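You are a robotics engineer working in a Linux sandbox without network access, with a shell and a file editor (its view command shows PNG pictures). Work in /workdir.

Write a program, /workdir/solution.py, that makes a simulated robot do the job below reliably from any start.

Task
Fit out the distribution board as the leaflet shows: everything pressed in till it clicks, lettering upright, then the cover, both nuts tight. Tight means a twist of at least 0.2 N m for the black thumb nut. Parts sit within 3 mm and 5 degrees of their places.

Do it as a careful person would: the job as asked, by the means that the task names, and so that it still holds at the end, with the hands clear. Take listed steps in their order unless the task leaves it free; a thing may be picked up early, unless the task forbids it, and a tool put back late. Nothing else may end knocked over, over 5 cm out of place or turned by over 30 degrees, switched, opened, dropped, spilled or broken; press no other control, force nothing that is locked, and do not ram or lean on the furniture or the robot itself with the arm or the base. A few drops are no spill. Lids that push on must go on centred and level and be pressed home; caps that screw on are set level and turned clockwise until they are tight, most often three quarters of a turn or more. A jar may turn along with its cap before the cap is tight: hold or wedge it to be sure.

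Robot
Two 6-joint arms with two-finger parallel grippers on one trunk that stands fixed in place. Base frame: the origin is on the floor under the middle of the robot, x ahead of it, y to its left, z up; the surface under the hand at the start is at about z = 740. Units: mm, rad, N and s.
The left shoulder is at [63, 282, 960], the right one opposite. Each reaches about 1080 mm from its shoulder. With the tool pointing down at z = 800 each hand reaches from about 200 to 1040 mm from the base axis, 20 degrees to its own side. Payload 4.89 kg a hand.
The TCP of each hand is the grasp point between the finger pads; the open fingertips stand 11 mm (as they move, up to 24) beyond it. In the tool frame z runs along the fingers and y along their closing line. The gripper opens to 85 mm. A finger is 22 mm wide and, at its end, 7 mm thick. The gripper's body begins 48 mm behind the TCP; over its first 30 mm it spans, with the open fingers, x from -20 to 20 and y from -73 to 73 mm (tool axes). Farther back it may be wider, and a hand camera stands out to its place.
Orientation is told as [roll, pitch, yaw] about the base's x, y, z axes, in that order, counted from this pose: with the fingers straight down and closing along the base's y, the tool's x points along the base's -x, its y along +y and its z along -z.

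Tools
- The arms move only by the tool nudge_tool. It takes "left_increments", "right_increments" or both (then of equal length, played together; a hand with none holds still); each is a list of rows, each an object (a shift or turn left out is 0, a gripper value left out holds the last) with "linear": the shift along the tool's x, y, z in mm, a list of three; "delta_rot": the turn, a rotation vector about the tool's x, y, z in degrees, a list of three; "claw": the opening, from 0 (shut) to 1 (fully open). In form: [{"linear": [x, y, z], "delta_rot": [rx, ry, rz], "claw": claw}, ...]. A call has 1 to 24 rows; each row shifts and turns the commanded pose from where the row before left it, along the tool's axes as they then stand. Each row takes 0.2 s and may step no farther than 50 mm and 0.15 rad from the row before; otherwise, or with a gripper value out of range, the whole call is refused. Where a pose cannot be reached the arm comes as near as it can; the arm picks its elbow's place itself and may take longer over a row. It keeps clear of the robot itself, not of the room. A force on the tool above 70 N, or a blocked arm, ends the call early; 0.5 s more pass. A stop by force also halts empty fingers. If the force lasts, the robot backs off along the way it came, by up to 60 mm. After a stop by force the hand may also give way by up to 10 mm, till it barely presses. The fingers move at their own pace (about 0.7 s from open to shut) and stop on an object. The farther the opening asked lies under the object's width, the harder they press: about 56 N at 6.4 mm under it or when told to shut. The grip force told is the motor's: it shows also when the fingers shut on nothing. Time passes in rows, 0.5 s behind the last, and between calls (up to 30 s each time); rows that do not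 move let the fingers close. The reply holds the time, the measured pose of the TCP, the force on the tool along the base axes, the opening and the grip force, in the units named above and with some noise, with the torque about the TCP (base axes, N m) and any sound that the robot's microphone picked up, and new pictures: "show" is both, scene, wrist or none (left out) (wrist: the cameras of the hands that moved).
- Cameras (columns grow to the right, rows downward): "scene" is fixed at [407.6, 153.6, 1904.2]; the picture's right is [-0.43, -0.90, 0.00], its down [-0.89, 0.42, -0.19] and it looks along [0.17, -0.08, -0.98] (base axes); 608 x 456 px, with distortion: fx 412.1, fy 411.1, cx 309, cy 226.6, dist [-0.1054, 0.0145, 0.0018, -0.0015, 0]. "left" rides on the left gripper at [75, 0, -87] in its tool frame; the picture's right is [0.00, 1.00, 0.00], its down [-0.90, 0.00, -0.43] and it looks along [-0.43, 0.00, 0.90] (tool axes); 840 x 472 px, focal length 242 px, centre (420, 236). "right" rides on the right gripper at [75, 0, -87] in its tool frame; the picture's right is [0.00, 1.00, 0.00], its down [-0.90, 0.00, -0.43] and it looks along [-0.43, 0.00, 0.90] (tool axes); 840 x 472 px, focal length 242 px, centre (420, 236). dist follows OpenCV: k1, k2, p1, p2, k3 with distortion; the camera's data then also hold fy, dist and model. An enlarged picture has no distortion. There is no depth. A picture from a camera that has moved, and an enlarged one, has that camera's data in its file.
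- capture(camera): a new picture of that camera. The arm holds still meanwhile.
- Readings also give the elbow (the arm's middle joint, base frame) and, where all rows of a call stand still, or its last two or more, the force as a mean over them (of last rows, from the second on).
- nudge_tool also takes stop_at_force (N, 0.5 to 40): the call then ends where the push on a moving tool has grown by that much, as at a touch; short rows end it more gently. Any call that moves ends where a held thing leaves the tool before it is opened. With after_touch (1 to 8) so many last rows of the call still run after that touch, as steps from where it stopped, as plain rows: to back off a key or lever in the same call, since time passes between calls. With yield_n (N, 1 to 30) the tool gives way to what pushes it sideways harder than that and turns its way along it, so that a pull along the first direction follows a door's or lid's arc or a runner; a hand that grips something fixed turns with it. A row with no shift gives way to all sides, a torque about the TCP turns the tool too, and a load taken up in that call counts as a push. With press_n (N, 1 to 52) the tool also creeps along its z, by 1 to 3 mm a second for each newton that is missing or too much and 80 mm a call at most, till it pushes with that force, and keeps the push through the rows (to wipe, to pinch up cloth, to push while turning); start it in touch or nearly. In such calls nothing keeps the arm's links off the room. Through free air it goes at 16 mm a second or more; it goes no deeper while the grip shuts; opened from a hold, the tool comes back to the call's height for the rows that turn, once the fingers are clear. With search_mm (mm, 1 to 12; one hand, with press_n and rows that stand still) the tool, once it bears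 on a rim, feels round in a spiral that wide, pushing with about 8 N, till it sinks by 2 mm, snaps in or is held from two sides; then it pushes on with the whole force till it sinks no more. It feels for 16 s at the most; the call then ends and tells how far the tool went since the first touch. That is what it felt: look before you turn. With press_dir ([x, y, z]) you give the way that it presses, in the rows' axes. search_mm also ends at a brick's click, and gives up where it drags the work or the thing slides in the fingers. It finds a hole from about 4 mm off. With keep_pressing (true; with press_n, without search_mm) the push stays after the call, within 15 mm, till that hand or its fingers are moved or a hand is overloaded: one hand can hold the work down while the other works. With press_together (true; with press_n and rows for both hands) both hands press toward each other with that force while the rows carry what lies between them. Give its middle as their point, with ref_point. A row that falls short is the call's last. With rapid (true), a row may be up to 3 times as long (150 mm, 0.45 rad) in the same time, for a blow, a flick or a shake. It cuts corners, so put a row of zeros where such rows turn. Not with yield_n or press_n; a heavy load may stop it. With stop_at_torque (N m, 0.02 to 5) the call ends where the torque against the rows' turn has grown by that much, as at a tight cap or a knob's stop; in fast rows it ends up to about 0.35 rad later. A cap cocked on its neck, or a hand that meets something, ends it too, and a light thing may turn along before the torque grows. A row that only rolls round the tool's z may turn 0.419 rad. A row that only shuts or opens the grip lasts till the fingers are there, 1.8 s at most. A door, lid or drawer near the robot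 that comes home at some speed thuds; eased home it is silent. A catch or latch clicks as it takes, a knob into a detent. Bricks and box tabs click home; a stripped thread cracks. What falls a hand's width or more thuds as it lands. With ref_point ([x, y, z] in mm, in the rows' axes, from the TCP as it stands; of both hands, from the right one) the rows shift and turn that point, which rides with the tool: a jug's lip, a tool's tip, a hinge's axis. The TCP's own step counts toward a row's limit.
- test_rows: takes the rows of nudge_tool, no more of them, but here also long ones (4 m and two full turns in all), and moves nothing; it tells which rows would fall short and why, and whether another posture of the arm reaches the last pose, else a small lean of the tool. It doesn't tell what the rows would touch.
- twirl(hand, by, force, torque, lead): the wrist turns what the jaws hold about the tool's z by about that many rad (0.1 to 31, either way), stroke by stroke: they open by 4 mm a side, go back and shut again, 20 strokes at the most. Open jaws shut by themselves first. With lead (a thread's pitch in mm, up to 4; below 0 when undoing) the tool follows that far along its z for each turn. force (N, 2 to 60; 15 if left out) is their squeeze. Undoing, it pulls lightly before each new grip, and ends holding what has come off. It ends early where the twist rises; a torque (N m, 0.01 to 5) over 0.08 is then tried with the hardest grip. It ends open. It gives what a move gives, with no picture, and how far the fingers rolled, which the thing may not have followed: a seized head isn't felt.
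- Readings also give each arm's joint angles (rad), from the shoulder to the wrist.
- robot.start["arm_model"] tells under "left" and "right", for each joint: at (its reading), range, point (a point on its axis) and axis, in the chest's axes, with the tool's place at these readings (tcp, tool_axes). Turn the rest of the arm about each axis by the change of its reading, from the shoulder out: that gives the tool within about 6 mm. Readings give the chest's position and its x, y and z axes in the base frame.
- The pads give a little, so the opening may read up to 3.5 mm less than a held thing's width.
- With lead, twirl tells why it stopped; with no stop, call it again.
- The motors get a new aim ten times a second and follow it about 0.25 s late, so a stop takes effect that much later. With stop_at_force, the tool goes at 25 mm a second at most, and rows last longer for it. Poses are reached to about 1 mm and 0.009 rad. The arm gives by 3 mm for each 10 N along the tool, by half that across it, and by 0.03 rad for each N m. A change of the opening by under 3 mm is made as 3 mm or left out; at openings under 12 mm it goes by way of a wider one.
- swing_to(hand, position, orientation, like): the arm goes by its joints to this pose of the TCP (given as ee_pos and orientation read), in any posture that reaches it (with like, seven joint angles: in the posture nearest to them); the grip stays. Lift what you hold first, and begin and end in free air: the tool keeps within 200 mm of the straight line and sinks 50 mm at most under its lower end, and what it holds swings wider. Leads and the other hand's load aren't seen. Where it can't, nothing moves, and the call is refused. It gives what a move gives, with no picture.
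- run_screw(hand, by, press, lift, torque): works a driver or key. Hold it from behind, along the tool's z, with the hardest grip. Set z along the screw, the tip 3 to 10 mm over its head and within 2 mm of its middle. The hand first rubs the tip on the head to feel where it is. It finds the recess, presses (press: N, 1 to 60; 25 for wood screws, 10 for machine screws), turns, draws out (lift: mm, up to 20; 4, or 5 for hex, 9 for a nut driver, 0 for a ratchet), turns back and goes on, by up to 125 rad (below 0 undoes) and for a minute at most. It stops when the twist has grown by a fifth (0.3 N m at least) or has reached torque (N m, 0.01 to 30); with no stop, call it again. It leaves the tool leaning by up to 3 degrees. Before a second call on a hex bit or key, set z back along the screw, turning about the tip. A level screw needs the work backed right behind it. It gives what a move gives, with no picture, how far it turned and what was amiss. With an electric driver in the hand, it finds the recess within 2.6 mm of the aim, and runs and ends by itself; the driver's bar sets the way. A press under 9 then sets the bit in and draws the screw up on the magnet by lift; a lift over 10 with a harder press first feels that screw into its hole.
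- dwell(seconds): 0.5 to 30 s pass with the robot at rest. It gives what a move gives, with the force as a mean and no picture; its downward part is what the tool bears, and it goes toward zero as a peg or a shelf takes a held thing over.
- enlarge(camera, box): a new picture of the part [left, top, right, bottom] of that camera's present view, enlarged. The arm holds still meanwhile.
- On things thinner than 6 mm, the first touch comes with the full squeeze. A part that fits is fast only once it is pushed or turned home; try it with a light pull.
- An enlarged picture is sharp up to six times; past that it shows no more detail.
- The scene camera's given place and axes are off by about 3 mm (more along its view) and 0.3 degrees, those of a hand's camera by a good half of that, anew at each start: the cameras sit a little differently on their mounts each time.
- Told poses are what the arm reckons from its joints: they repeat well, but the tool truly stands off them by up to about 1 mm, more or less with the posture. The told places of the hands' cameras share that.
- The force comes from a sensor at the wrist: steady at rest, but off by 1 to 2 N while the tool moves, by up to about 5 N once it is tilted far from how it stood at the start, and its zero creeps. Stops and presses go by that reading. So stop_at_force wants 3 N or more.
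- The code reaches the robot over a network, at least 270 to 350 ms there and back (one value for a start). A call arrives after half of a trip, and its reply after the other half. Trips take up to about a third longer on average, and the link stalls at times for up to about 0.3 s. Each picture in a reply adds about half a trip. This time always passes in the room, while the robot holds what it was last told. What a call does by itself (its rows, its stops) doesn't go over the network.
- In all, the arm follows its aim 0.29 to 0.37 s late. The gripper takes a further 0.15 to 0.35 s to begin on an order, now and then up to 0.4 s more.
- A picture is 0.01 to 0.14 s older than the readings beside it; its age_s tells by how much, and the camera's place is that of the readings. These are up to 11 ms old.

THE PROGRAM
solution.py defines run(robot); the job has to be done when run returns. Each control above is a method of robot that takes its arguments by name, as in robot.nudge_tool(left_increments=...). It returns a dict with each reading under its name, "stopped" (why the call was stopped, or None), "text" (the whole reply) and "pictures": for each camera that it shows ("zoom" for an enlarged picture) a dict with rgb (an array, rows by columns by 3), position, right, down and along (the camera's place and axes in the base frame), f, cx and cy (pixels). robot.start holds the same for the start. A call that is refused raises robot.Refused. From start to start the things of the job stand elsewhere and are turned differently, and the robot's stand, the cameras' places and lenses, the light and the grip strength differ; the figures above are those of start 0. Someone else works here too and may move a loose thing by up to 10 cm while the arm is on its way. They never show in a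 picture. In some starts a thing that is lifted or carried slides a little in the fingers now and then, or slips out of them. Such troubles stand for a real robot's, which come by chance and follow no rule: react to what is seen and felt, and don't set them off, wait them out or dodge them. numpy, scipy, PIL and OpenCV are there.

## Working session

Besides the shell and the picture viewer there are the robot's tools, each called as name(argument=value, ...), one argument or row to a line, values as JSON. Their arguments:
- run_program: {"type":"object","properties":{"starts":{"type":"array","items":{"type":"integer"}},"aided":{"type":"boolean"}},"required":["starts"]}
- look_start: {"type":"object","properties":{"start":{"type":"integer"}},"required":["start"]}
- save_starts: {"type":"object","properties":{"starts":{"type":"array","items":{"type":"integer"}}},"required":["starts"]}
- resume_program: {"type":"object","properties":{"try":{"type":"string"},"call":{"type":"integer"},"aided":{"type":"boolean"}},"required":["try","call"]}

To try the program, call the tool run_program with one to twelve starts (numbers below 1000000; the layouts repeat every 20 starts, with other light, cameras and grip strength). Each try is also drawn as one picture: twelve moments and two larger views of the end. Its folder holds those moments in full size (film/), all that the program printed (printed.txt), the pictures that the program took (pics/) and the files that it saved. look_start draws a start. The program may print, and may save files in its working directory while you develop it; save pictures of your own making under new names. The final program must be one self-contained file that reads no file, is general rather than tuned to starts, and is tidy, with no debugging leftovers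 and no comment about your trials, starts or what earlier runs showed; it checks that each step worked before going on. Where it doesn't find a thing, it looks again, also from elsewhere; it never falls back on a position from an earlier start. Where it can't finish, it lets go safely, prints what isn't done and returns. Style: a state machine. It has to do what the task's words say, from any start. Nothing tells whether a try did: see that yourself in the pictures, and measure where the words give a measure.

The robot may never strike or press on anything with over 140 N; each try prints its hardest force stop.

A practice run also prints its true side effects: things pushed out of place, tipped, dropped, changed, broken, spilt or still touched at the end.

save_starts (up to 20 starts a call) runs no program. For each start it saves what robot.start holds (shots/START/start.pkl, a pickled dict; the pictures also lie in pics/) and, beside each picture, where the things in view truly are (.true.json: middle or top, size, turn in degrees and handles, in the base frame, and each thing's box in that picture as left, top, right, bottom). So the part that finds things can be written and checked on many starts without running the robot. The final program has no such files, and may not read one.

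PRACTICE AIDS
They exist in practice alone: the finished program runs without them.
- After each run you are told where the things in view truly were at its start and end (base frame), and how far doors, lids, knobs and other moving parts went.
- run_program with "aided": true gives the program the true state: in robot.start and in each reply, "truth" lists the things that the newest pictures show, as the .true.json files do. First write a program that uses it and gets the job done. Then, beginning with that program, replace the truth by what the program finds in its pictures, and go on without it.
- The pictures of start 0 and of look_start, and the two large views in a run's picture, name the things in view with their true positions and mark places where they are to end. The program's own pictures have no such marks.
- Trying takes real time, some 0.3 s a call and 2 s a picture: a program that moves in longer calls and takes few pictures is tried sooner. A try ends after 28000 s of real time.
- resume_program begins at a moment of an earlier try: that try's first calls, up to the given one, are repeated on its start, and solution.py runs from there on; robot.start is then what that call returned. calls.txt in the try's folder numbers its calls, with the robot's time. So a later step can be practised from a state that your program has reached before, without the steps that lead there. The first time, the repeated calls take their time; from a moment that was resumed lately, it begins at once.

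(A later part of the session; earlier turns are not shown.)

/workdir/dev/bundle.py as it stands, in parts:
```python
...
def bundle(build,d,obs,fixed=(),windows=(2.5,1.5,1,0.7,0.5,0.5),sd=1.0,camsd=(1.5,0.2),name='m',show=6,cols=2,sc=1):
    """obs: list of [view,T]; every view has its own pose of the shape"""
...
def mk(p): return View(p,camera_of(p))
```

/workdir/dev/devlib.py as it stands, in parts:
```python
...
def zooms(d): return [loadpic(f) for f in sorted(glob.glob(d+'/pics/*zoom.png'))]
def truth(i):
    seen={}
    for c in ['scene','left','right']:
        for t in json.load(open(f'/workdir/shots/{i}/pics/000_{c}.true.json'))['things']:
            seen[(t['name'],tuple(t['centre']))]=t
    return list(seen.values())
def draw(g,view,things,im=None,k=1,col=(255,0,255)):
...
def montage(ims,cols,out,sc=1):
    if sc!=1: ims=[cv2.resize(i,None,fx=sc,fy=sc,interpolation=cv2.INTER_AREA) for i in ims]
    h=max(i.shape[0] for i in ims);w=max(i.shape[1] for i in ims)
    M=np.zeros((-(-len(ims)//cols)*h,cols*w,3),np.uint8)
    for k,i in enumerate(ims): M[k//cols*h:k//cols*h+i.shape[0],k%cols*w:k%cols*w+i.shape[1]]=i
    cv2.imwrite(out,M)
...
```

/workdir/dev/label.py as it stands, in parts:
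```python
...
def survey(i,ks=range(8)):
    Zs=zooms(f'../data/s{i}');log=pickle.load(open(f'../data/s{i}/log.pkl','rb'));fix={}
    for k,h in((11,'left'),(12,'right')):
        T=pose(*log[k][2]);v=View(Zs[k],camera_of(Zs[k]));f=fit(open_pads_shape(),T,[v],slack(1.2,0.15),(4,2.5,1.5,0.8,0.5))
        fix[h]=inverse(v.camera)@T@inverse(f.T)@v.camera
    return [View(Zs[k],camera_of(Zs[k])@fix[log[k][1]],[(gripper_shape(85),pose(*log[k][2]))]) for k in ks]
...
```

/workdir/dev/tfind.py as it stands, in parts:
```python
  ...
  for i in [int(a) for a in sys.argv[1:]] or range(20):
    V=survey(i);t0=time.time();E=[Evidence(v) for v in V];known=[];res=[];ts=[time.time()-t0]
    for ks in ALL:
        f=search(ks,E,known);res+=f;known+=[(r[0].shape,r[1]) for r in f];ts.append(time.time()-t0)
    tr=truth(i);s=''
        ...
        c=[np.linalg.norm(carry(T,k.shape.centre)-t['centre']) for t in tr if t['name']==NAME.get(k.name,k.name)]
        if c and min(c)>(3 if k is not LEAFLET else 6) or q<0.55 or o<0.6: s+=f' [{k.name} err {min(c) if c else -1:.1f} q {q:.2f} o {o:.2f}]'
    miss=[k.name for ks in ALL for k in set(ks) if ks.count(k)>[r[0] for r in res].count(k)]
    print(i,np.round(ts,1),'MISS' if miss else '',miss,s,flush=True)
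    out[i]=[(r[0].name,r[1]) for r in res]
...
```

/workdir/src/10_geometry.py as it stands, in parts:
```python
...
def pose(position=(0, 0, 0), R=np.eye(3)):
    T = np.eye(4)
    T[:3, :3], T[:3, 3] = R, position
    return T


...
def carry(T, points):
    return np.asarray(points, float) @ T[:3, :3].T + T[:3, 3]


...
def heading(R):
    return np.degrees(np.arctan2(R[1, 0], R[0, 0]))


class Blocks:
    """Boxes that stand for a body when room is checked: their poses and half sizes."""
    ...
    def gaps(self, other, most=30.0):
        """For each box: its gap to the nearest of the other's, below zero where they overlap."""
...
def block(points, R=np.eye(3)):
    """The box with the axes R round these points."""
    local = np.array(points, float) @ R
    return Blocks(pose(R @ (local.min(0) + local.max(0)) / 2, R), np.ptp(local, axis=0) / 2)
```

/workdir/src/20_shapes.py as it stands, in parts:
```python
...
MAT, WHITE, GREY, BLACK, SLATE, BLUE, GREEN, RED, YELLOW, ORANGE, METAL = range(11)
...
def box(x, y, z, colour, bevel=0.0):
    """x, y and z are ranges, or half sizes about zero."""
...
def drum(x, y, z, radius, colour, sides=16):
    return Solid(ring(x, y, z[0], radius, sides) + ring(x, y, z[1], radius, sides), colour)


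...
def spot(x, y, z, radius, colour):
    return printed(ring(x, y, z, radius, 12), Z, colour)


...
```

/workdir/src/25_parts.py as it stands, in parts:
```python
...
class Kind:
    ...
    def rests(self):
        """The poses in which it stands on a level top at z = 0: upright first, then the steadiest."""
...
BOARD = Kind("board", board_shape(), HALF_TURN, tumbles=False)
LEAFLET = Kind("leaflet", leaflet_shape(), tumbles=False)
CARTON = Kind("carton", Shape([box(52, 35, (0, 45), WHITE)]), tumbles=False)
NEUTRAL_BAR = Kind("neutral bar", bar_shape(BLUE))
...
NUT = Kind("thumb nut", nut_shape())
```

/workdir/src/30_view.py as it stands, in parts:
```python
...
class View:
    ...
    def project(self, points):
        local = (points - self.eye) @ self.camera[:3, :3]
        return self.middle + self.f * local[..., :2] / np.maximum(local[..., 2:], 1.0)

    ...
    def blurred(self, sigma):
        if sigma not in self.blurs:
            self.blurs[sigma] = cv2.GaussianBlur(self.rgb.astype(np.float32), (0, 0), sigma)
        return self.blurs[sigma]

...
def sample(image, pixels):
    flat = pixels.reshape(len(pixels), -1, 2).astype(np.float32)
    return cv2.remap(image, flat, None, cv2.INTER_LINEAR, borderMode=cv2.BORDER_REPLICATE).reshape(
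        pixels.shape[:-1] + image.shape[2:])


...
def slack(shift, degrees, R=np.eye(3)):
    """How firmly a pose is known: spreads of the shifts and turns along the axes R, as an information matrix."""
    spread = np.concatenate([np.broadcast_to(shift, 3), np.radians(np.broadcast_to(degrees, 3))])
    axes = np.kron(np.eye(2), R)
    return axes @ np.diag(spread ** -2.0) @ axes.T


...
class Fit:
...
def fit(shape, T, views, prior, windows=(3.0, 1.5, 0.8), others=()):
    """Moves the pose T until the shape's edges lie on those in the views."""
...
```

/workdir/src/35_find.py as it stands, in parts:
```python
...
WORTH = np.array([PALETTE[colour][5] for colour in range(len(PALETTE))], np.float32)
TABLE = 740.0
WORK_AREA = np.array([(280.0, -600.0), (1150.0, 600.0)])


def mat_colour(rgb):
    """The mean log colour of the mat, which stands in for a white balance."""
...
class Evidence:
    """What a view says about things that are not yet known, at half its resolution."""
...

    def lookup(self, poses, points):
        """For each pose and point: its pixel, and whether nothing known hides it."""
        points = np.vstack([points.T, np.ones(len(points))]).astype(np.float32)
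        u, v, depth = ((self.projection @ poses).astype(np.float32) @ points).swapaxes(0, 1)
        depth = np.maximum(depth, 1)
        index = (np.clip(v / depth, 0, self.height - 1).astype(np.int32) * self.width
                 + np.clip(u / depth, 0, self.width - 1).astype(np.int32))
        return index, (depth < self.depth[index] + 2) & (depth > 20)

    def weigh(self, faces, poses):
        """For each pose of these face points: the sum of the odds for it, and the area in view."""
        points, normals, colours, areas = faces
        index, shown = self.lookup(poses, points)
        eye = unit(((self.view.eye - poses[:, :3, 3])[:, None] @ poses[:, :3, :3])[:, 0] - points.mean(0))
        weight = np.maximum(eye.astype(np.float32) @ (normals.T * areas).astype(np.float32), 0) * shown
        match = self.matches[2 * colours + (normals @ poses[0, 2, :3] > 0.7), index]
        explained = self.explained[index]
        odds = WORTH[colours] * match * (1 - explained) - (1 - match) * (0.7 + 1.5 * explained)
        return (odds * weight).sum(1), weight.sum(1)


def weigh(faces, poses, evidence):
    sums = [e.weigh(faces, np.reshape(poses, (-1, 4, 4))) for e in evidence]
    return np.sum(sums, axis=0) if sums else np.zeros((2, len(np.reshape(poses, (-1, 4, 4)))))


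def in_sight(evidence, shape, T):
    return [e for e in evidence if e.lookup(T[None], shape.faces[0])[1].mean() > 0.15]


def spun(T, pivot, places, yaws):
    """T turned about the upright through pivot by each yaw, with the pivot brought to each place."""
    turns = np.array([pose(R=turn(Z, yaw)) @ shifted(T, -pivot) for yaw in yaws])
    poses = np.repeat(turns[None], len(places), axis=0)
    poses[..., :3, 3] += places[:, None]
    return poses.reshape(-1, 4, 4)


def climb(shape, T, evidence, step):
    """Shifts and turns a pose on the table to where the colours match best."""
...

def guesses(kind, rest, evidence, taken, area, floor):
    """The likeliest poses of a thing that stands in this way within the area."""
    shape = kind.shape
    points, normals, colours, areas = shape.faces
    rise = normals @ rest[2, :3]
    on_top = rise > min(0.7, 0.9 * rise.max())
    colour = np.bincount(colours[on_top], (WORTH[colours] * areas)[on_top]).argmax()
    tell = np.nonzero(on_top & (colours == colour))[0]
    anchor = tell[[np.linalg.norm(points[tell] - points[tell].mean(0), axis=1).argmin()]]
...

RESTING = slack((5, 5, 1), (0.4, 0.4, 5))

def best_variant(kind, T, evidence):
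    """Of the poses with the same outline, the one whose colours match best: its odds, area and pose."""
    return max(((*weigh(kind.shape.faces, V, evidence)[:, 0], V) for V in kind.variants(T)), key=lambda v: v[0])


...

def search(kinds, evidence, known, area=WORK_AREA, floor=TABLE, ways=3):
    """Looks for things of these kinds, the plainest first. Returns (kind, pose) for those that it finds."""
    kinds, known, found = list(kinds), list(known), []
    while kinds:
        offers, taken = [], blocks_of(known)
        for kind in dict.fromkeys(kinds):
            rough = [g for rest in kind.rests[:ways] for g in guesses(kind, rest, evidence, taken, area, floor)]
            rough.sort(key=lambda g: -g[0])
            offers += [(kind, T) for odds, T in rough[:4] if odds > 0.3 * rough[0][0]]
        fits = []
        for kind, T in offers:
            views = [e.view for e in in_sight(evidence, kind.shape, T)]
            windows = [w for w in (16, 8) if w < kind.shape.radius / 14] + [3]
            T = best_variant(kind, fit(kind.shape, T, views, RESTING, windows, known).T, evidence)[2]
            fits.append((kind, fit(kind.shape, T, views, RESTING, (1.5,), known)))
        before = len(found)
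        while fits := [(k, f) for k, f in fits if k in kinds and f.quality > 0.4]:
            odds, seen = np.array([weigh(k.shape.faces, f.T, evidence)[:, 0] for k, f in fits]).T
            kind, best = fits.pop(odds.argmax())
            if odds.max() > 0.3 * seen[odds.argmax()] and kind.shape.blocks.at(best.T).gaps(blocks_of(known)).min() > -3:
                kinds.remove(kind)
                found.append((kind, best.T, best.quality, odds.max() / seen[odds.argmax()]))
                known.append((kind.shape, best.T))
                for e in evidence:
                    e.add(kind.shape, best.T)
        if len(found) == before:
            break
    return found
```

View /workdir/pics/m.png

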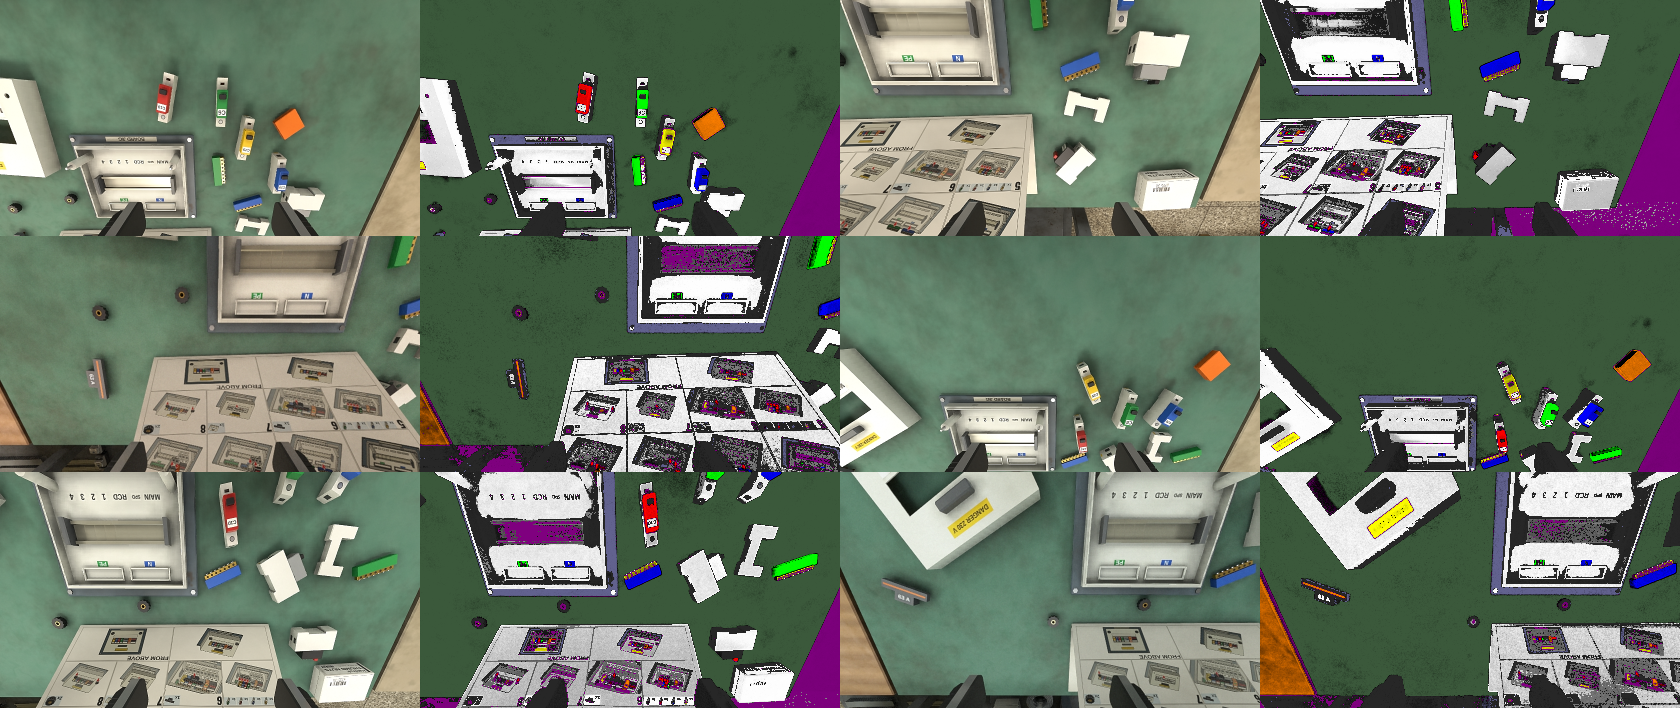

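```bash
cd /workdir; python3 - <<'E'
s=open('src/35_find.py').read()
a=s.index("    def lookup(");b=s.index("def weigh(faces, poses, evidence)")
s=s[:a]+'''    def lookup(self, poses, points):
        """For each pose and point: its pixel, its depth, and whether nothing known hides it."""
        points = np.vstack([points.T, np.ones(len(points))]).astype(np.float32)
        u, v, depth = (self.projection @ poses).astype(np.float32).swapaxes(0, 1) @ points
        depth = np.maximum(depth, 1)
        index = (np.clip(v / depth, 0, self.height - 1).astype(np.int32) * self.width
                 + np.clip(u / depth, 0, self.width - 1).astype(np.int32))
        return index, depth, (depth < self.depth.take(index) + 2) & (depth > 20)

    def at(self, points):
        """The pixels of these points of the room, and whether nothing known hides them."""
        index, _, shown = self.lookup(np.eye(4)[None], points)
        return index[0], shown[0]

    def weigh(self, faces, poses):
        """For each pose of these face points: the sum of the odds for it, and the area in view."""
        points, normals, colours, areas = faces
        index, depth, shown = self.lookup(poses, points)
        eye = ((self.view.eye - poses[:, :3, 3])[:, None] @ poses[:, :3, :3])[:, 0]
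        facing = ((eye @ normals.T - (points * normals).sum(1)) * areas).astype(np.float32)
        weight = np.maximum(facing, 0) * shown * FAR ** 2 / (depth * depth * depth)
        match = self.matches.take(index + (2 * colours + (normals @ poses[0, 2, :3] > 0.7)) * len(self.depth))
        explained = self.explained.take(index)
        odds = WORTH[colours] * match * (1 - explained) - (1 - match) * (0.7 + 1.5 * explained)
        return (odds * weight).sum(1), weight.sum(1)


'''+s[b:]
s=s.replace("e.lookup(T[None], shape.faces[0])[1].mean() > 0.15]","e.at(carry(T, shape.faces[0]))[1].mean() > 0.15]")
s=s.replace("TABLE = 740.0\nWORK_AREA = np.array([(280.0, -600.0), (1150.0, 600.0)])","TABLE = 740.0\nFAR = 350.0\nWORK_AREA = np.array([(250.0, -650.0), (1200.0, 650.0)])")
a=s.index("def guesses(");b=s.index("RESTING =")
s=s[:a]+'''def grid(area, step, z):
    return np.array(np.meshgrid(*map(np.arange, *area, (step, step)), z)).reshape(3, -1).T


def mat_outline(evidence):
    """The corners of the rectangle that the mat covers."""
    points = grid(WORK_AREA, 5, TABLE)
    mat = np.zeros(len(points))
    for e in evidence:
        index, shown = e.at(points)
        mat = np.maximum(mat, e.matches[MAT, index] * shown)
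    mat = cv2.morphologyEx(np.uint8(mat > 0.5).reshape(len(np.unique(points[:, 1])), -1), cv2.MORPH_OPEN, np.ones((4, 4)))
    _, labels, stats, _ = cv2.connectedComponentsWithStats(mat)
    inside = points[np.isin(labels, 1 + np.nonzero(stats[1:, cv2.CC_STAT_AREA] > 400)[0]).ravel(), :2]
    return np.array([inside.min(0), inside.max(0)]) if len(inside) else WORK_AREA


def guesses(kind, rest, evidence, taken, area, floor):
    """The likeliest poses of a thing that stands in this way within the area, with their odds."""
    shape = kind.shape
    points, normals, colours, areas = shape.faces
    rise = normals @ rest[2, :3]
    on_top = rise > min(0.7, 0.9 * rise.max())
    colour = np.bincount(colours[on_top], (WORTH[colours] * areas)[on_top]).argmax()
    tell = np.nonzero(on_top & (colours == colour))[0]
    anchor = tell[np.linalg.norm(points[tell] - points[tell].mean(0), axis=1).argmin()]
    pivot, step = carry(rest, points[anchor]), np.clip(shape.radius / 12, 2.5, 14)
    places = grid(area, step, floor + pivot[2])
    best, empty = np.zeros(len(places)), np.zeros(len(places))
    for e in evidence:
        index, shown = e.at(places)
        best = np.maximum(best, e.matches[2 * colour + (rise[anchor] > 0.7), index] * (1 - e.explained[index]) * shown)
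        empty = np.maximum(empty, e.matches[MAT, index] * shown)
    places = places[(best > 0.4) & (empty < 0.6)]
    places = places[block([(0, 0, 1 - pivot[2]), (0, 0, 0)]).at(spun(np.eye(4), 0 * Z, places, [0])).gaps(taken, 1) > 0]
    if not len(places):
        return []
    poses = spun(rest, pivot, places, np.arange(0, 360, 12))
    chance = np.clip(rise + 0.5, 0, 1)
    for count, keep in ((24, 1200), (150, 1200)):
        ladder = np.cumsum(areas * chance)
        few = np.searchsorted(ladder, (np.arange(count) + 0.5) / count * ladder[-1])
        faces, odds = (points[few], normals[few], colours[few], 1 / chance[few]), np.zeros(len(poses))
        centres = poses[:, :3] @ [*shape.centre, 1]
        for e in evidence:
            seen = e.at(centres)[1] | (shape.radius > 100)
            if seen.any():
                odds[seen] += e.weigh(faces, poses[seen])[0]
        order = np.argsort(-odds)[:keep]
        poses, odds, centres = poses[order], odds[order], centres[order]
    found, least = [], max(0, 0.3 * odds.max())
    while len(found) < 3 and odds.max() > least:
        T = poses[odds.argmax()]
        odds[np.linalg.norm(centres - carry(T, shape.centre), axis=1) < 0.6 * shape.radius] = 0
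        found.append(climb(shape, T, in_sight(evidence, shape, T), step / 2))
    return found


'''+s[b:]
s=s.replace("area=WORK_AREA, floor","area, floor")
open('src/35_find.py','w').write(s)
E
cd dev; sed -i 's/f=search(ks,E,known);/f=search(ks,E,known,A);/; s/known=\[\];res=\[\]/known=[];res=[];A=mat_outline(E)/; s/print(i,np.round/print(i,A.ravel().astype(int),np.round/' tfind.py; export OMP_NUM_THREADS=1 OPENBLAS_NUM_THREADS=1; (python3 tfind.py 0 1 2 3 4 5 6 7 8 9 > a.txt &  python3 tfind.py 10 11 12 13 14 15 16 17 18 19 > b.txt; wait); cat a.txt b.txt
```

```text
0 [ 300 -580 1085  615] [1.2 3.1 7.1 8. ]  [] 
1 [ 275 -630  995  560] [1.2 2.7 6.9 7.8]  []  [thumb nut err 1.0 q 0.63 o 0.60]
2 [ 275 -580 1045  610] [1.2 3.  7.2 8.1]  [] 
3 [ 275 -630  995  560] [1.2 2.8 6.3 7.6] MISS ['thumb nut']  [carton err -1.0 q 0.53 o 1.19] [thumb nut err 1.2 q 0.59 o 0.56]
4 [ 300 -650 1080  515] [1.3 3.4 8.4 9.6]  []  [thumb nut err 0.8 q 0.54 o 0.76] [thumb nut err 576.5 q 0.62 o 0.63]
5 [ 295 -630 1085  560] [1.1 2.7 5.8 6.7] MISS ['earth leakage trip']  [board err -1.0 q 0.52 o 0.81] [surge base err 0.6 q 0.79 o 0.46] [carton err -1.0 q 0.76 o 0.51] [thumb nut err 0.6 q 0.58 o 0.53]
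6 [ 275 -630  995  560] [1.1 2.7 6.4 8.3] MISS ['thumb nut'] 
7 [ 275 -650  995  515] [1.1 2.9 6.9 8. ] MISS ['comb busbar', 'thumb nut']  [leaflet err -1.0 q 0.51 o 0.76]
8 [ 275 -580  995  615] [ 1.1  3.   8.5 10.4] MISS ['carton', 'thumb nut']  [comb busbar err 168.1 q 0.42 o 1.58]
9 [ 295 -630 1085  560] [1.1 2.5 6.1 6.9]  []  [thumb nut err 1.5 q 0.63 o 0.58]
10 [ 295 -630 1090  560] [1.3 3.2 7.6 8.7]  []  [board err -1.0 q 0.51 o 0.78] [thumb nut err 2.0 q 0.72 o 0.54] [thumb nut err 0.8 q 0.74 o 0.59]
11 [ 295 -630 1085  560] [1.1 2.6 7.  8.1]  []  [board err -1.0 q 0.46 o 0.81] [thumb nut err 1.3 q 0.64 o 0.57] [thumb nut err 0.9 q 0.66 o 0.52]
12 [ 280 -580 1045  615] [1.1 2.9 7.3 9.3] MISS ['thumb nut']  [thumb nut err 1.4 q 0.64 o 0.60]
13 [ 275 -630  995  565] [1.2 2.8 7.9 9.7] MISS ['thumb nut']  [carton err -1.0 q 0.43 o 1.25] [thumb nut err 1.8 q 0.68 o 0.53]
14 [ 345 -580 1085  610] [ 1.1  2.6 20.3 36.4] MISS ['board', 'leaflet', 'earth leakage trip', 'blue breaker', 'thumb nut']  [carton err -1.0 q 0.41 o 1.03] [thumb nut err 214.0 q 0.40 o 0.63] [comb busbar err 274.1 q 0.40 o 0.84]
15 [ 280 -580 1045  615] [1.1 2.7 6.6 7.9]  []  [carton err -1.0 q 0.41 o 1.29] [thumb nut err 184.2 q 0.61 o 1.57]
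16 [ 275 -630 1040  560] [1.  2.8 6.8 7.9]  []  [carton err -1.0 q 0.47 o 1.14]
17 [ 345 -580 1080  610] [ 1.1  2.7 24.1 39.8] MISS ['board', 'leaflet', 'earth leakage trip', 'green breaker', 'main switch']  [carton err -1.0 q 0.41 o 1.07] [thumb nut err 300.9 q 0.40 o 0.81] [thumb nut err 121.5 q 0.41 o 0.88] [comb busbar err 405.7 q 0.41 o 0.84]
18 [ 295 -650 1085  515] [1.2 2.9 7.2 8.3]  []  [board err -1.0 q 0.49 o 0.68] [leaflet err -1.0 q 0.66 o 0.54]
19 [ 280 -630 1045  565] [ 1.1  2.9  8.8 10.9] MISS ['earth leakage trip']  [leaflet err -1.0 q 0.50 o 0.52] [thumb nut err 142.4 q 0.43 o 0.66] [thumb nut err 0.4 q 0.66 o 0.50]
```

```bash
cd /workdir/dev; export OMP_NUM_THREADS=1 OPENBLAS_NUM_THREADS=1; cat > t.py <<'E'
from tfind import *
ims=[]
for i in (14,11):
    V=survey(i);E=[Evidence(v) for v in V];A=mat_outline(E);th=[]
    for k in (BOARD,LEAFLET):
        for j,(o,T) in enumerate(guesses(k,k.rests[0],E,Blocks(),A,740)):
            vs=[e.view for e in in_sight(E,k.shape,T)]
            f=fit(k.shape,T,vs,RESTING,(16,8,3,1.5)); print(k.name,round(o),T[:3,3],round(heading(T)),f.quality,f.T[:3,3],round(heading(f.T)),weigh(k.shape.faces,f.T,E).ravel())
            if j==0: th.append((k.shape,f.T)); print([(round(fit(k.shape,f.T,[v],slack(0.01,0.001),(1.5,)).quality,2),round(fit(k.shape,f.T,[v],slack(2,0.2),(1.5,)).quality,2)) for v in vs])
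    ims+=[draw(globals(),V[k],th) for k in (4,7)]
montage(ims,2,'../pics/m.png')
E
python3 t.py
```

```text
board 281383 [740.21  10.2  740.  ] -90 0.6758404459153456 [755.08  11.15 741.48] -90 [254608.31 317045.56]
[(np.float64(0.61), np.float64(0.72)), (np.float64(0.73), np.float64(0.74)), (np.float64(0.65), np.float64(0.75)), (np.float64(0.78), np.float64(0.75)), (np.float64(0.62), np.float64(0.8)), (np.float64(0.81), np.float64(0.81)), (np.float64(0.54), np.float64(0.8)), (np.float64(0.71), np.float64(0.79))]
leaflet 119794 [877.   -21.54 740.  ] -3 0.3123719786972552 [876.78 -15.05 740.56] -5 [ 62457.3 462289.7]
[(np.float64(0.18), np.float64(0.21)), (np.float64(0.29), np.float64(0.29)), (np.float64(0.41), np.float64(0.44)), (np.float64(0.43), np.float64(0.45))]
board 343770 [692.83 -41.55 740.  ] -90 0.6306570338058888 [704.82 -40.77 739.16] -90 [310578.53 383639.06]
[(np.float64(0.32), np.float64(0.82)), (np.float64(0.81), np.float64(0.85)), (np.float64(0.5), np.float64(0.82)), (np.float64(0.85), np.float64(0.88)), (np.float64(0.35), np.float64(0.83)), (np.float64(0.8), np.float64(0.79)), (np.float64(0.6), np.float64(0.88)), (np.float64(0.84), np.float64(0.83))]
leaflet 184926 [853.68 -50.68 740.  ] 12 0.25205930807248766 [851.62 -45.9  739.81] 11 [109640.61 590280.1 ]
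[(np.float64(0.32), np.float64(0.33)), (np.float64(0.22), np.float64(0.26)), (np.float64(0.22), np.float64(0.18))]
```

View /workdir/pics/m.png

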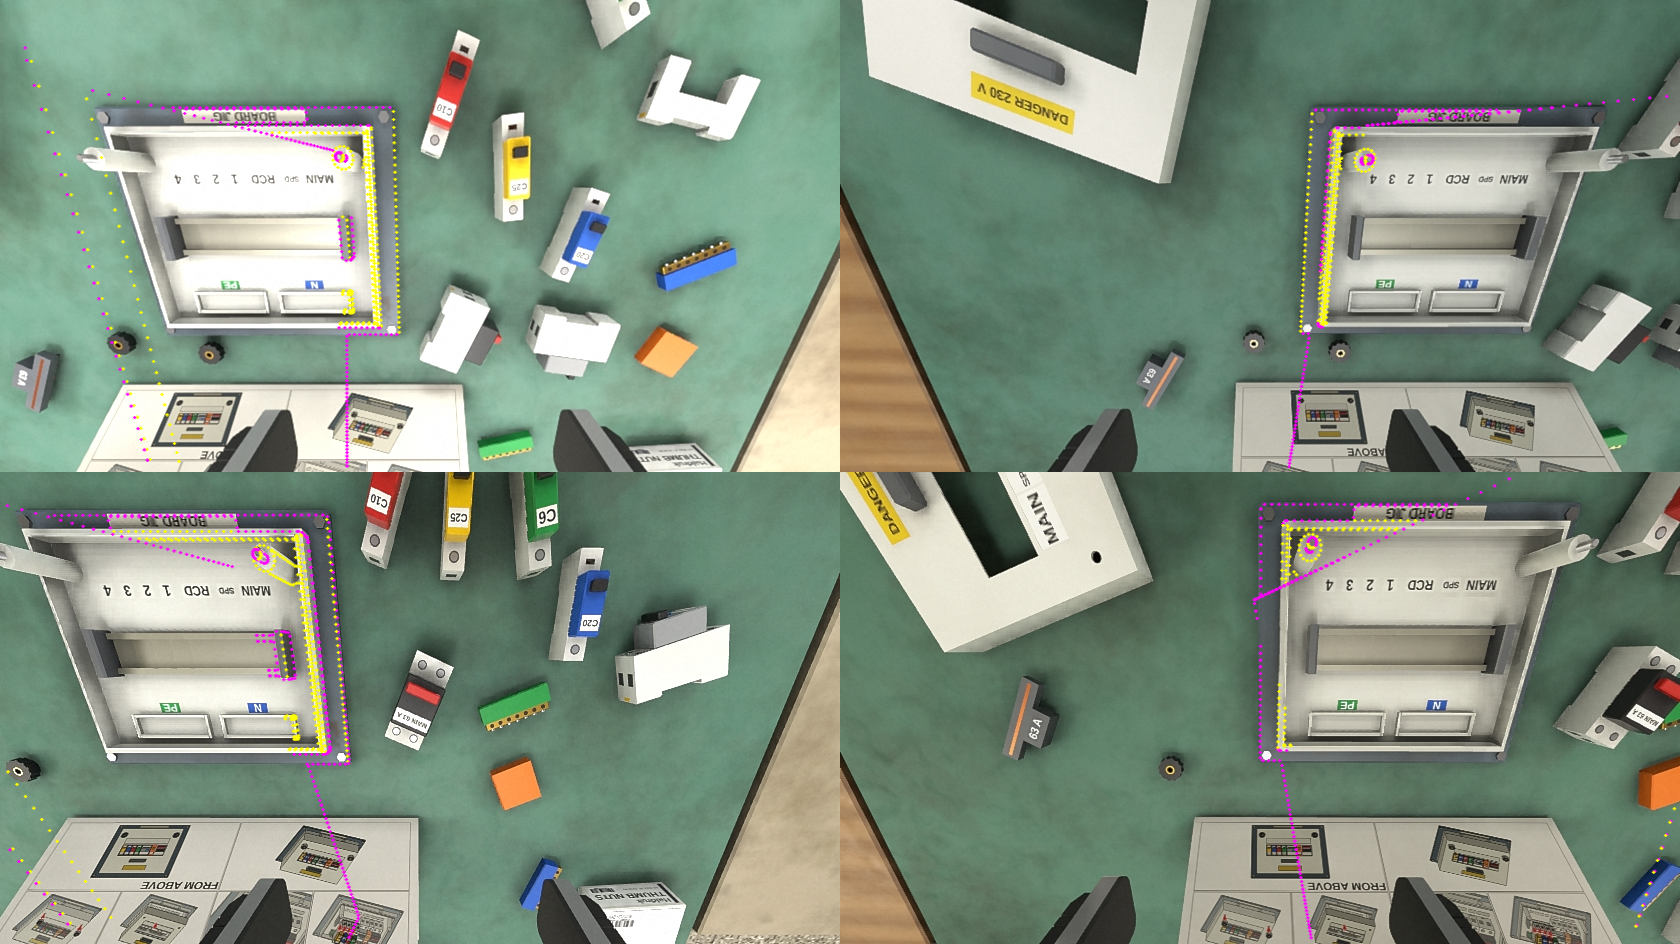

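```bash
cd /workdir; python3 - <<'E'
s=open('src/35_find.py').read()
s=s.replace('''    anchor = tell[np.linalg.norm(points[tell] - points[tell].mean(0), axis=1).argmin()]
''','''    heights = points[tell] @ rest[2, :3]
    anchor = tell[(np.linalg.norm(points[tell] - points[tell].mean(0), axis=1) + 2 * heights).argmin()]
''')
s=s.replace('''            windows = [w for w in (16, 8) if w < kind.shape.radius / 14] + [3]
            T = best_variant(kind, fit(kind.shape, T, views, RESTING, windows, known).T, evidence)[2]
            fits.append((kind, fit(kind.shape, T, views, RESTING, (1.5,), known)))
''','''            windows = (16, 8, 4, 2) if kind.shape.radius > 100 else (3.5, 2)
            T = best_variant(kind, fit(kind.shape, T, views, RESTING, windows, known).T, evidence)[2]
            singles = [fit(kind.shape, T, [v], slack(1.2, 0.3), (2,), known) for v in views]
            count = sum(f.count for f in singles)
            fits.append((kind, Fit(T, sum(f.quality * f.count for f in singles) / max(count, 1), count)))
''')
open('src/35_find.py','w').write(s)
E
cd dev; cat > meas5.py <<'E'
from tfind import *
import bundle as B
for n in 'View outline find_edges fit'.split(): pass
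obs=[]
for i in (1,2,3,6,7,12,13):
    V=survey(i,(4,6));E=[Evidence(v) for v in V];f=search([CARTON],E,[],np.array([(800,250),(1100,650)]))
    if f: print(i,f[0][1][:3,3],heading(f[0][1]),f[0][2]); obs+=[[v,f[0][1]] for v in V]
B.bundle(lambda d:[B.box(d['x'],d['y'],(0,d['h']),WHITE)],dict(x=52,y=35,h=45),obs,[],sd=5,windows=(8,6,4,3,2,1),show=4,sc=0.7)
E
export OMP_NUM_THREADS=1 OPENBLAS_NUM_THREADS=1; python3 meas5.py
```

```text
1 [914.65 436.55 740.8 ] -85.67239445118521 0.59108010414161
2 [967.12 487.47 741.11] 93.77876732111444 0.5576788024839223
3 [916.61 443.58 740.48] -85.6784823535012 0.5274456438638809
6 [915.5  442.63 741.29] -85.96695224552273 0.5904651473211145
7 [914.75 387.16 741.4 ] 94.10351542343852 0.6202429795217829
12 [966.1  488.55 742.42] 94.40722014700975 0.5418859974616552
m x=55.06(0.08), y=35.11(0.23), h=47.16(0.16)
  view offsets [-0.5  2.5  0.4] [ 0.2  2.5 -0.5] [-0.2  2.2  1. ] [-0.6  2.5 -0. ] [ 0.3 -2.7  0.1] [-0.3 -3.5  0.6] [ 0.4 -3.1 -0.6] [-0.1 -3.6  0.6]
```

```bash
cd /workdir; sed -i 's/box(52, 35, (0, 45), WHITE)/box(55, 35, (0, 48), WHITE)/' src/25_parts.py; cd dev; sed -i 's/s+=f. \[{k.name} err/s+=f'"'"' [{k.name} {T[:2,3].round()} err/; s/q<0.55 or o<0.6/q<0.6 or o<0.5/' tfind.py; export OMP_NUM_THREADS=1 OPENBLAS_NUM_THREADS=1; (python3 tfind.py 0 1 2 3 4 5 6 7 8 9 > a.txt &  python3 tfind.py 10 11 12 13 14 15 16 17 18 19 > b.txt; wait); cat a.txt b.txt | sed -E 's/\[ [0-9]+ -[0-9]+ +[0-9]+ +[0-9]+\]//'
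```

```text
0  [1.1 3.3 7.8 8.7]  [] 
1  [1.1 3.1 7.8 8.7]  [] 
2  [1.1 3.3 8.1 9. ]  []  [carton [971. 488.] err -1.0 q 0.42 o 1.33]
3  [1.  3.1 6.9 8.4] MISS ['thumb nut'] 
4  [ 1.1  4.  10.  11.2]  []  [thumb nut [ 907. -402.] err 0.5 q 0.71 o 0.47]
5  [1.  3.1 6.9 8.2]  []  [surge base [658. 359.] err 0.6 q 0.87 o 0.46] [earth leakage trip [1034.  283.] err 22.9 q 0.44 o 0.31] [thumb nut [ 283. -325.] err 382.5 q 0.44 o 0.95]
6  [1.1 3.2 7.7 9.8] MISS ['thumb nut'] 
7  [1.2 3.3 8.1 9.2] MISS ['comb busbar', 'thumb nut'] 
8  [ 1.1  3.3  9.4 11. ] MISS ['thumb nut']  [carton [914. 491.] err -1.0 q 0.54 o 1.37] [comb busbar [ 990. -310.] err 168.1 q 0.41 o 1.58]
9  [1.1 3.  7.4 8.2]  []  [thumb nut [ 288. -240.] err 331.6 q 0.41 o 0.80]
10  [1.2 3.4 8.5 9.4]  []  [thumb nut [ 290. -273.] err 545.7 q 0.48 o 0.86]
11  [1.1 3.  8.  9.2]  [] 
12  [1.  3.1 7.8 9.8] MISS ['thumb nut'] 
13  [ 1.   3.1  8.7 10.6] MISS ['thumb nut'] 
14  [1.1 2.7 6.2 7.2] MISS ['carton', 'thumb nut'] 
15  [1.  3.1 7.8 9.2]  []  [thumb nut [1037. -328.] err 183.9 q 0.60 o 1.57]
16  [ 1.   3.5  8.8 10.1]  []  [thumb nut [1035. -324.] err 214.2 q 0.41 o 1.12]
17  [1.1 2.9 7.2 8.6] MISS ['carton', 'thumb nut'] 
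18  [1.1 2.9 7.9 9.4]  [] 
19  [ 1.1  3.6  9.  11.1] MISS ['thumb nut'] 
```

```bash
cd /workdir; sed -i 's/return np.array(\[inside.min(0), inside.max(0)\]) if len(inside) else WORK_AREA/return np.array([inside.min(0) + 20, inside.max(0) - 20]) if len(inside) else WORK_AREA/' src/35_find.py; cd dev; export OMP_NUM_THREADS=1 OPENBLAS_NUM_THREADS=1; cat > t.py <<'E'
from tfind import *
ims=[]
for i in (3,6,7,12,13,14,17,19):
    V=survey(i,(1,5,7));E=[Evidence(v) for v in V]
    for t in truth(i):
        if 'nut' in t['name']:
            T=pose((*t['centre'][:2],740));e=in_sight(E,NUT.shape,T)[-1];v=e.view;p=v.project(T[:3,3]+8*Z).astype(int)
            im=cv2.resize(cv2.getRectSubPix(v.rgb[:,:,::-1].copy(),(56,56),tuple(map(float,p))),None,fx=4,fy=4,interpolation=cv2.INTER_CUBIC);ims.append(im)
            c=np.log(sample(v.blurred(0.8),v.project(carry(T,[(8,0,16),(0,8,16),(-12.5,0,8)]))[None])[0]+4)-mat_colour(v.rgb)
            o,a=weigh(NUT.shape.faces,T,E)[:,0]
            print(i,t['centre'][:2],round(o/a,2),round(o),np.column_stack([c[:,0]-c[:,1],c[:,2]-c[:,1],c.mean(1)]).ravel())
montage(ims,8,'../pics/m.png')
E
python3 t.py;  (python3 tfind.py 3 5 6 7 8 9 10 > a.txt &  python3 tfind.py 12 13 14 15 16 17 19 > b.txt; wait); cat a.txt b.txt | sed -E 's/\[ [0-9]+ -[0-9]+ +[0-9]+ +[0-9]+\]//'
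```

```text
3 [698.0, -223.0] 0.69 1248 [ 0.28  0.15 -0.35  0.29  0.15 -0.4   0.21  0.1  -0.42]
3 [859.0, -376.0] 0.59 563 [ 0.29  0.12 -0.32  0.29  0.14 -0.31 -0.01 -0.06 -1.34]
6 [436.0, -123.0] 1.08 572 [ 0.31  0.14 -0.27  0.33  0.08 -0.29  0.14  0.07 -0.57]
6 [725.0, -266.0] 0.61 1035 [ 0.32  0.13 -0.34  0.32  0.13 -0.34  0.07  0.04 -0.67]
7 [423.0, -54.0] 0.98 601 [ 0.31  0.15 -0.38  0.31  0.15 -0.44  0.11  0.09 -0.72]
7 [753.0, -434.0] 0.55 850 [ 0.26  0.14 -0.44  0.27  0.12 -0.43  0.02  0.06 -1.13]
12 [433.0, -86.0] 0.74 416 [ 0.35  0.1  -0.34  0.31  0.16 -0.38  0.   -0.   -0.53]
12 [907.0, -288.0] 0.49 427 [ 0.32 -0.02  0.02  0.32  0.14 -0.08 -0.    0.03 -0.83]
13 [850.0, -464.0] 0.58 597 [ 0.31  0.11 -0.23  0.31  0.07 -0.21  0.    0.01 -0.84]
13 [695.0, -259.0] 0.54 989 [ 0.29  0.15 -0.49  0.31  0.14 -0.47  0.12  0.06 -0.53]
14 [886.0, -76.0] 0.65 660 [ 0.31  0.12 -0.06  0.34  0.01  0.01  0.1   0.01 -1.38]
14 [874.0, -177.0] 0.62 594 [ 0.32  0.1  -0.01  0.31  0.12  0.01  0.09  0.02 -1.07]
17 [730.0, -187.0] 0.58 990 [ 0.28  0.15 -0.25  0.33  0.07 -0.27  0.21  0.1  -0.49]
17 [894.0, -204.0] 0.45 419 [ 0.27  0.13  0.01  0.3   0.09  0.08  0.08  0.02 -1.2 ]
19 [937.0, -338.0] 0.31 262 [ 0.31  0.01 -0.16  0.3   0.06 -0.19 -0.02  0.01 -0.9 ]
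19 [788.0, -37.0] 0.47 646 [ 0.3   0.15 -0.33  0.32  0.1  -0.38  0.09  0.05 -0.86]
3  [1.1 3.3 7.7 8.8]  []  [board [601. -40.] err -1.0 q 0.54 o 0.77] [thumb nut [ 859. -377.] err 1.2 q 0.58 o 0.58]
5  [1.2 3.4 7.2 8.1] MISS ['earth leakage trip']  [surge base [658. 359.] err 0.6 q 0.87 o 0.46]
6  [1.1 3.1 7.4 9.3] MISS ['thumb nut'] 
7  [1.1 3.2 7.8 9.4] MISS ['thumb nut'] 
8  [ 1.1  3.4  9.6 10.9] MISS ['carton'] 
9  [1.1 3.  7.4 8.2]  [] 
10  [1.1 3.2 8.  8.8]  [] 
12  [ 1.2  3.5  9.  10.5]  [] 
13  [ 1.2  3.4  9.3 10.5]  [] 
14  [1.1 2.9 6.6 7.7] MISS ['carton', 'thumb nut'] 
15  [1.1 3.4 8.3 9.4]  [] 
16  [1.1 3.3 8.4 9.4]  [] 
17  [1.1 2.8 6.9 8.2] MISS ['carton', 'thumb nut'] 
19  [ 1.1  3.3  8.4 10. ] MISS ['thumb nut'] 
```

View /workdir/pics/m.png

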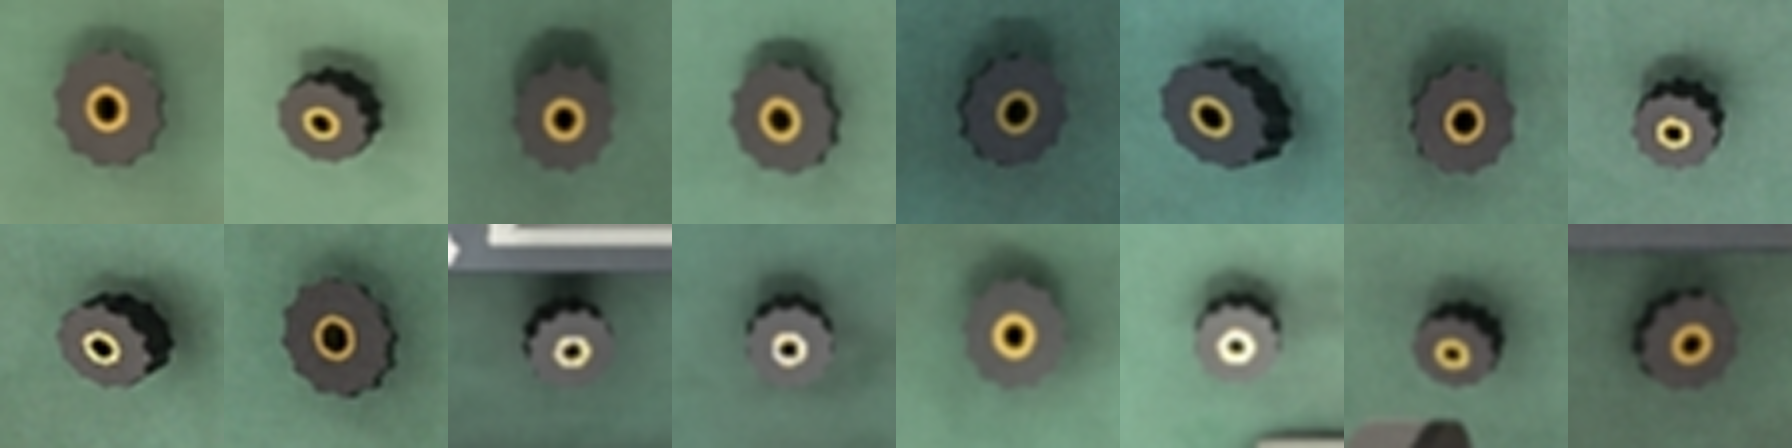

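```bash
cd /workdir/dev; export OMP_NUM_THREADS=1 OPENBLAS_NUM_THREADS=1; cat > meas6.py <<'E'
from bundle import *
def nut(d): return [drum(0,0,(d['z0'],d['H']),d['r'],BLACK,24),drum(0,0,(0,d['z0']),d['r0'],BLACK),spot(0,0,d['H'],d['b'],METAL),spot(0,0,d['H']+0.1,d['h'],BLACK)]
Pr=zooms('../runs/005_start0');V=[mk(p) for p in Pr[8:10]]
d=dict(z0=2,H=16,r=12.3,r0=9,b=4.6,h=3.1)
for c in((806,-369),(837,-305)):
    print([v.project(np.array([*c,756.])) for v in V])
E
python3 meas6.py; python3 - <<'E'
import cv2
a=cv2.imread('/workdir/runs/005_start0/pics/022_zoom.png');b=cv2.imread('/workdir/runs/005_start0/pics/025_zoom.png')
import numpy as np
cv2.imwrite('/workdir/pics/m.png',cv2.resize(np.hstack([a[100:380,290:570],b[90:370,290:570]]),None,fx=2.5,fy=2.5,interpolation=cv2.INTER_CUBIC))
import json
for f in('022','025'): print(json.load(open(f'/workdir/runs/005_start0/pics/{f}_zoom.json')))
E
```

```text
[array([-113.75,   -7.33]), array([-147.89,  251.58])]
[array([413.9 , 243.31]), array([422.17, 285.65])]
{'position': [804.6, -305.3, 934.7], 'right': [0.0004, 1.0, 0.0057], 'down': [0.9849, -0.0013, 0.1731], 'along': [0.1731, 0.0055, -0.9849], 'f': 1449.4, 'cx': 420.0, 'cy': 236.0, 'age_s': 0.042}
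{'position': [691.1, -251.8, 857.8], 'right': [0.342, 0.9397, -0.0043], 'down': [0.5433, -0.194, 0.8169], 'along': [0.7668, -0.2817, -0.5768], 'f': 1449.4, 'cx': 420.0, 'cy': 236.0, 'age_s': 0.047}
```

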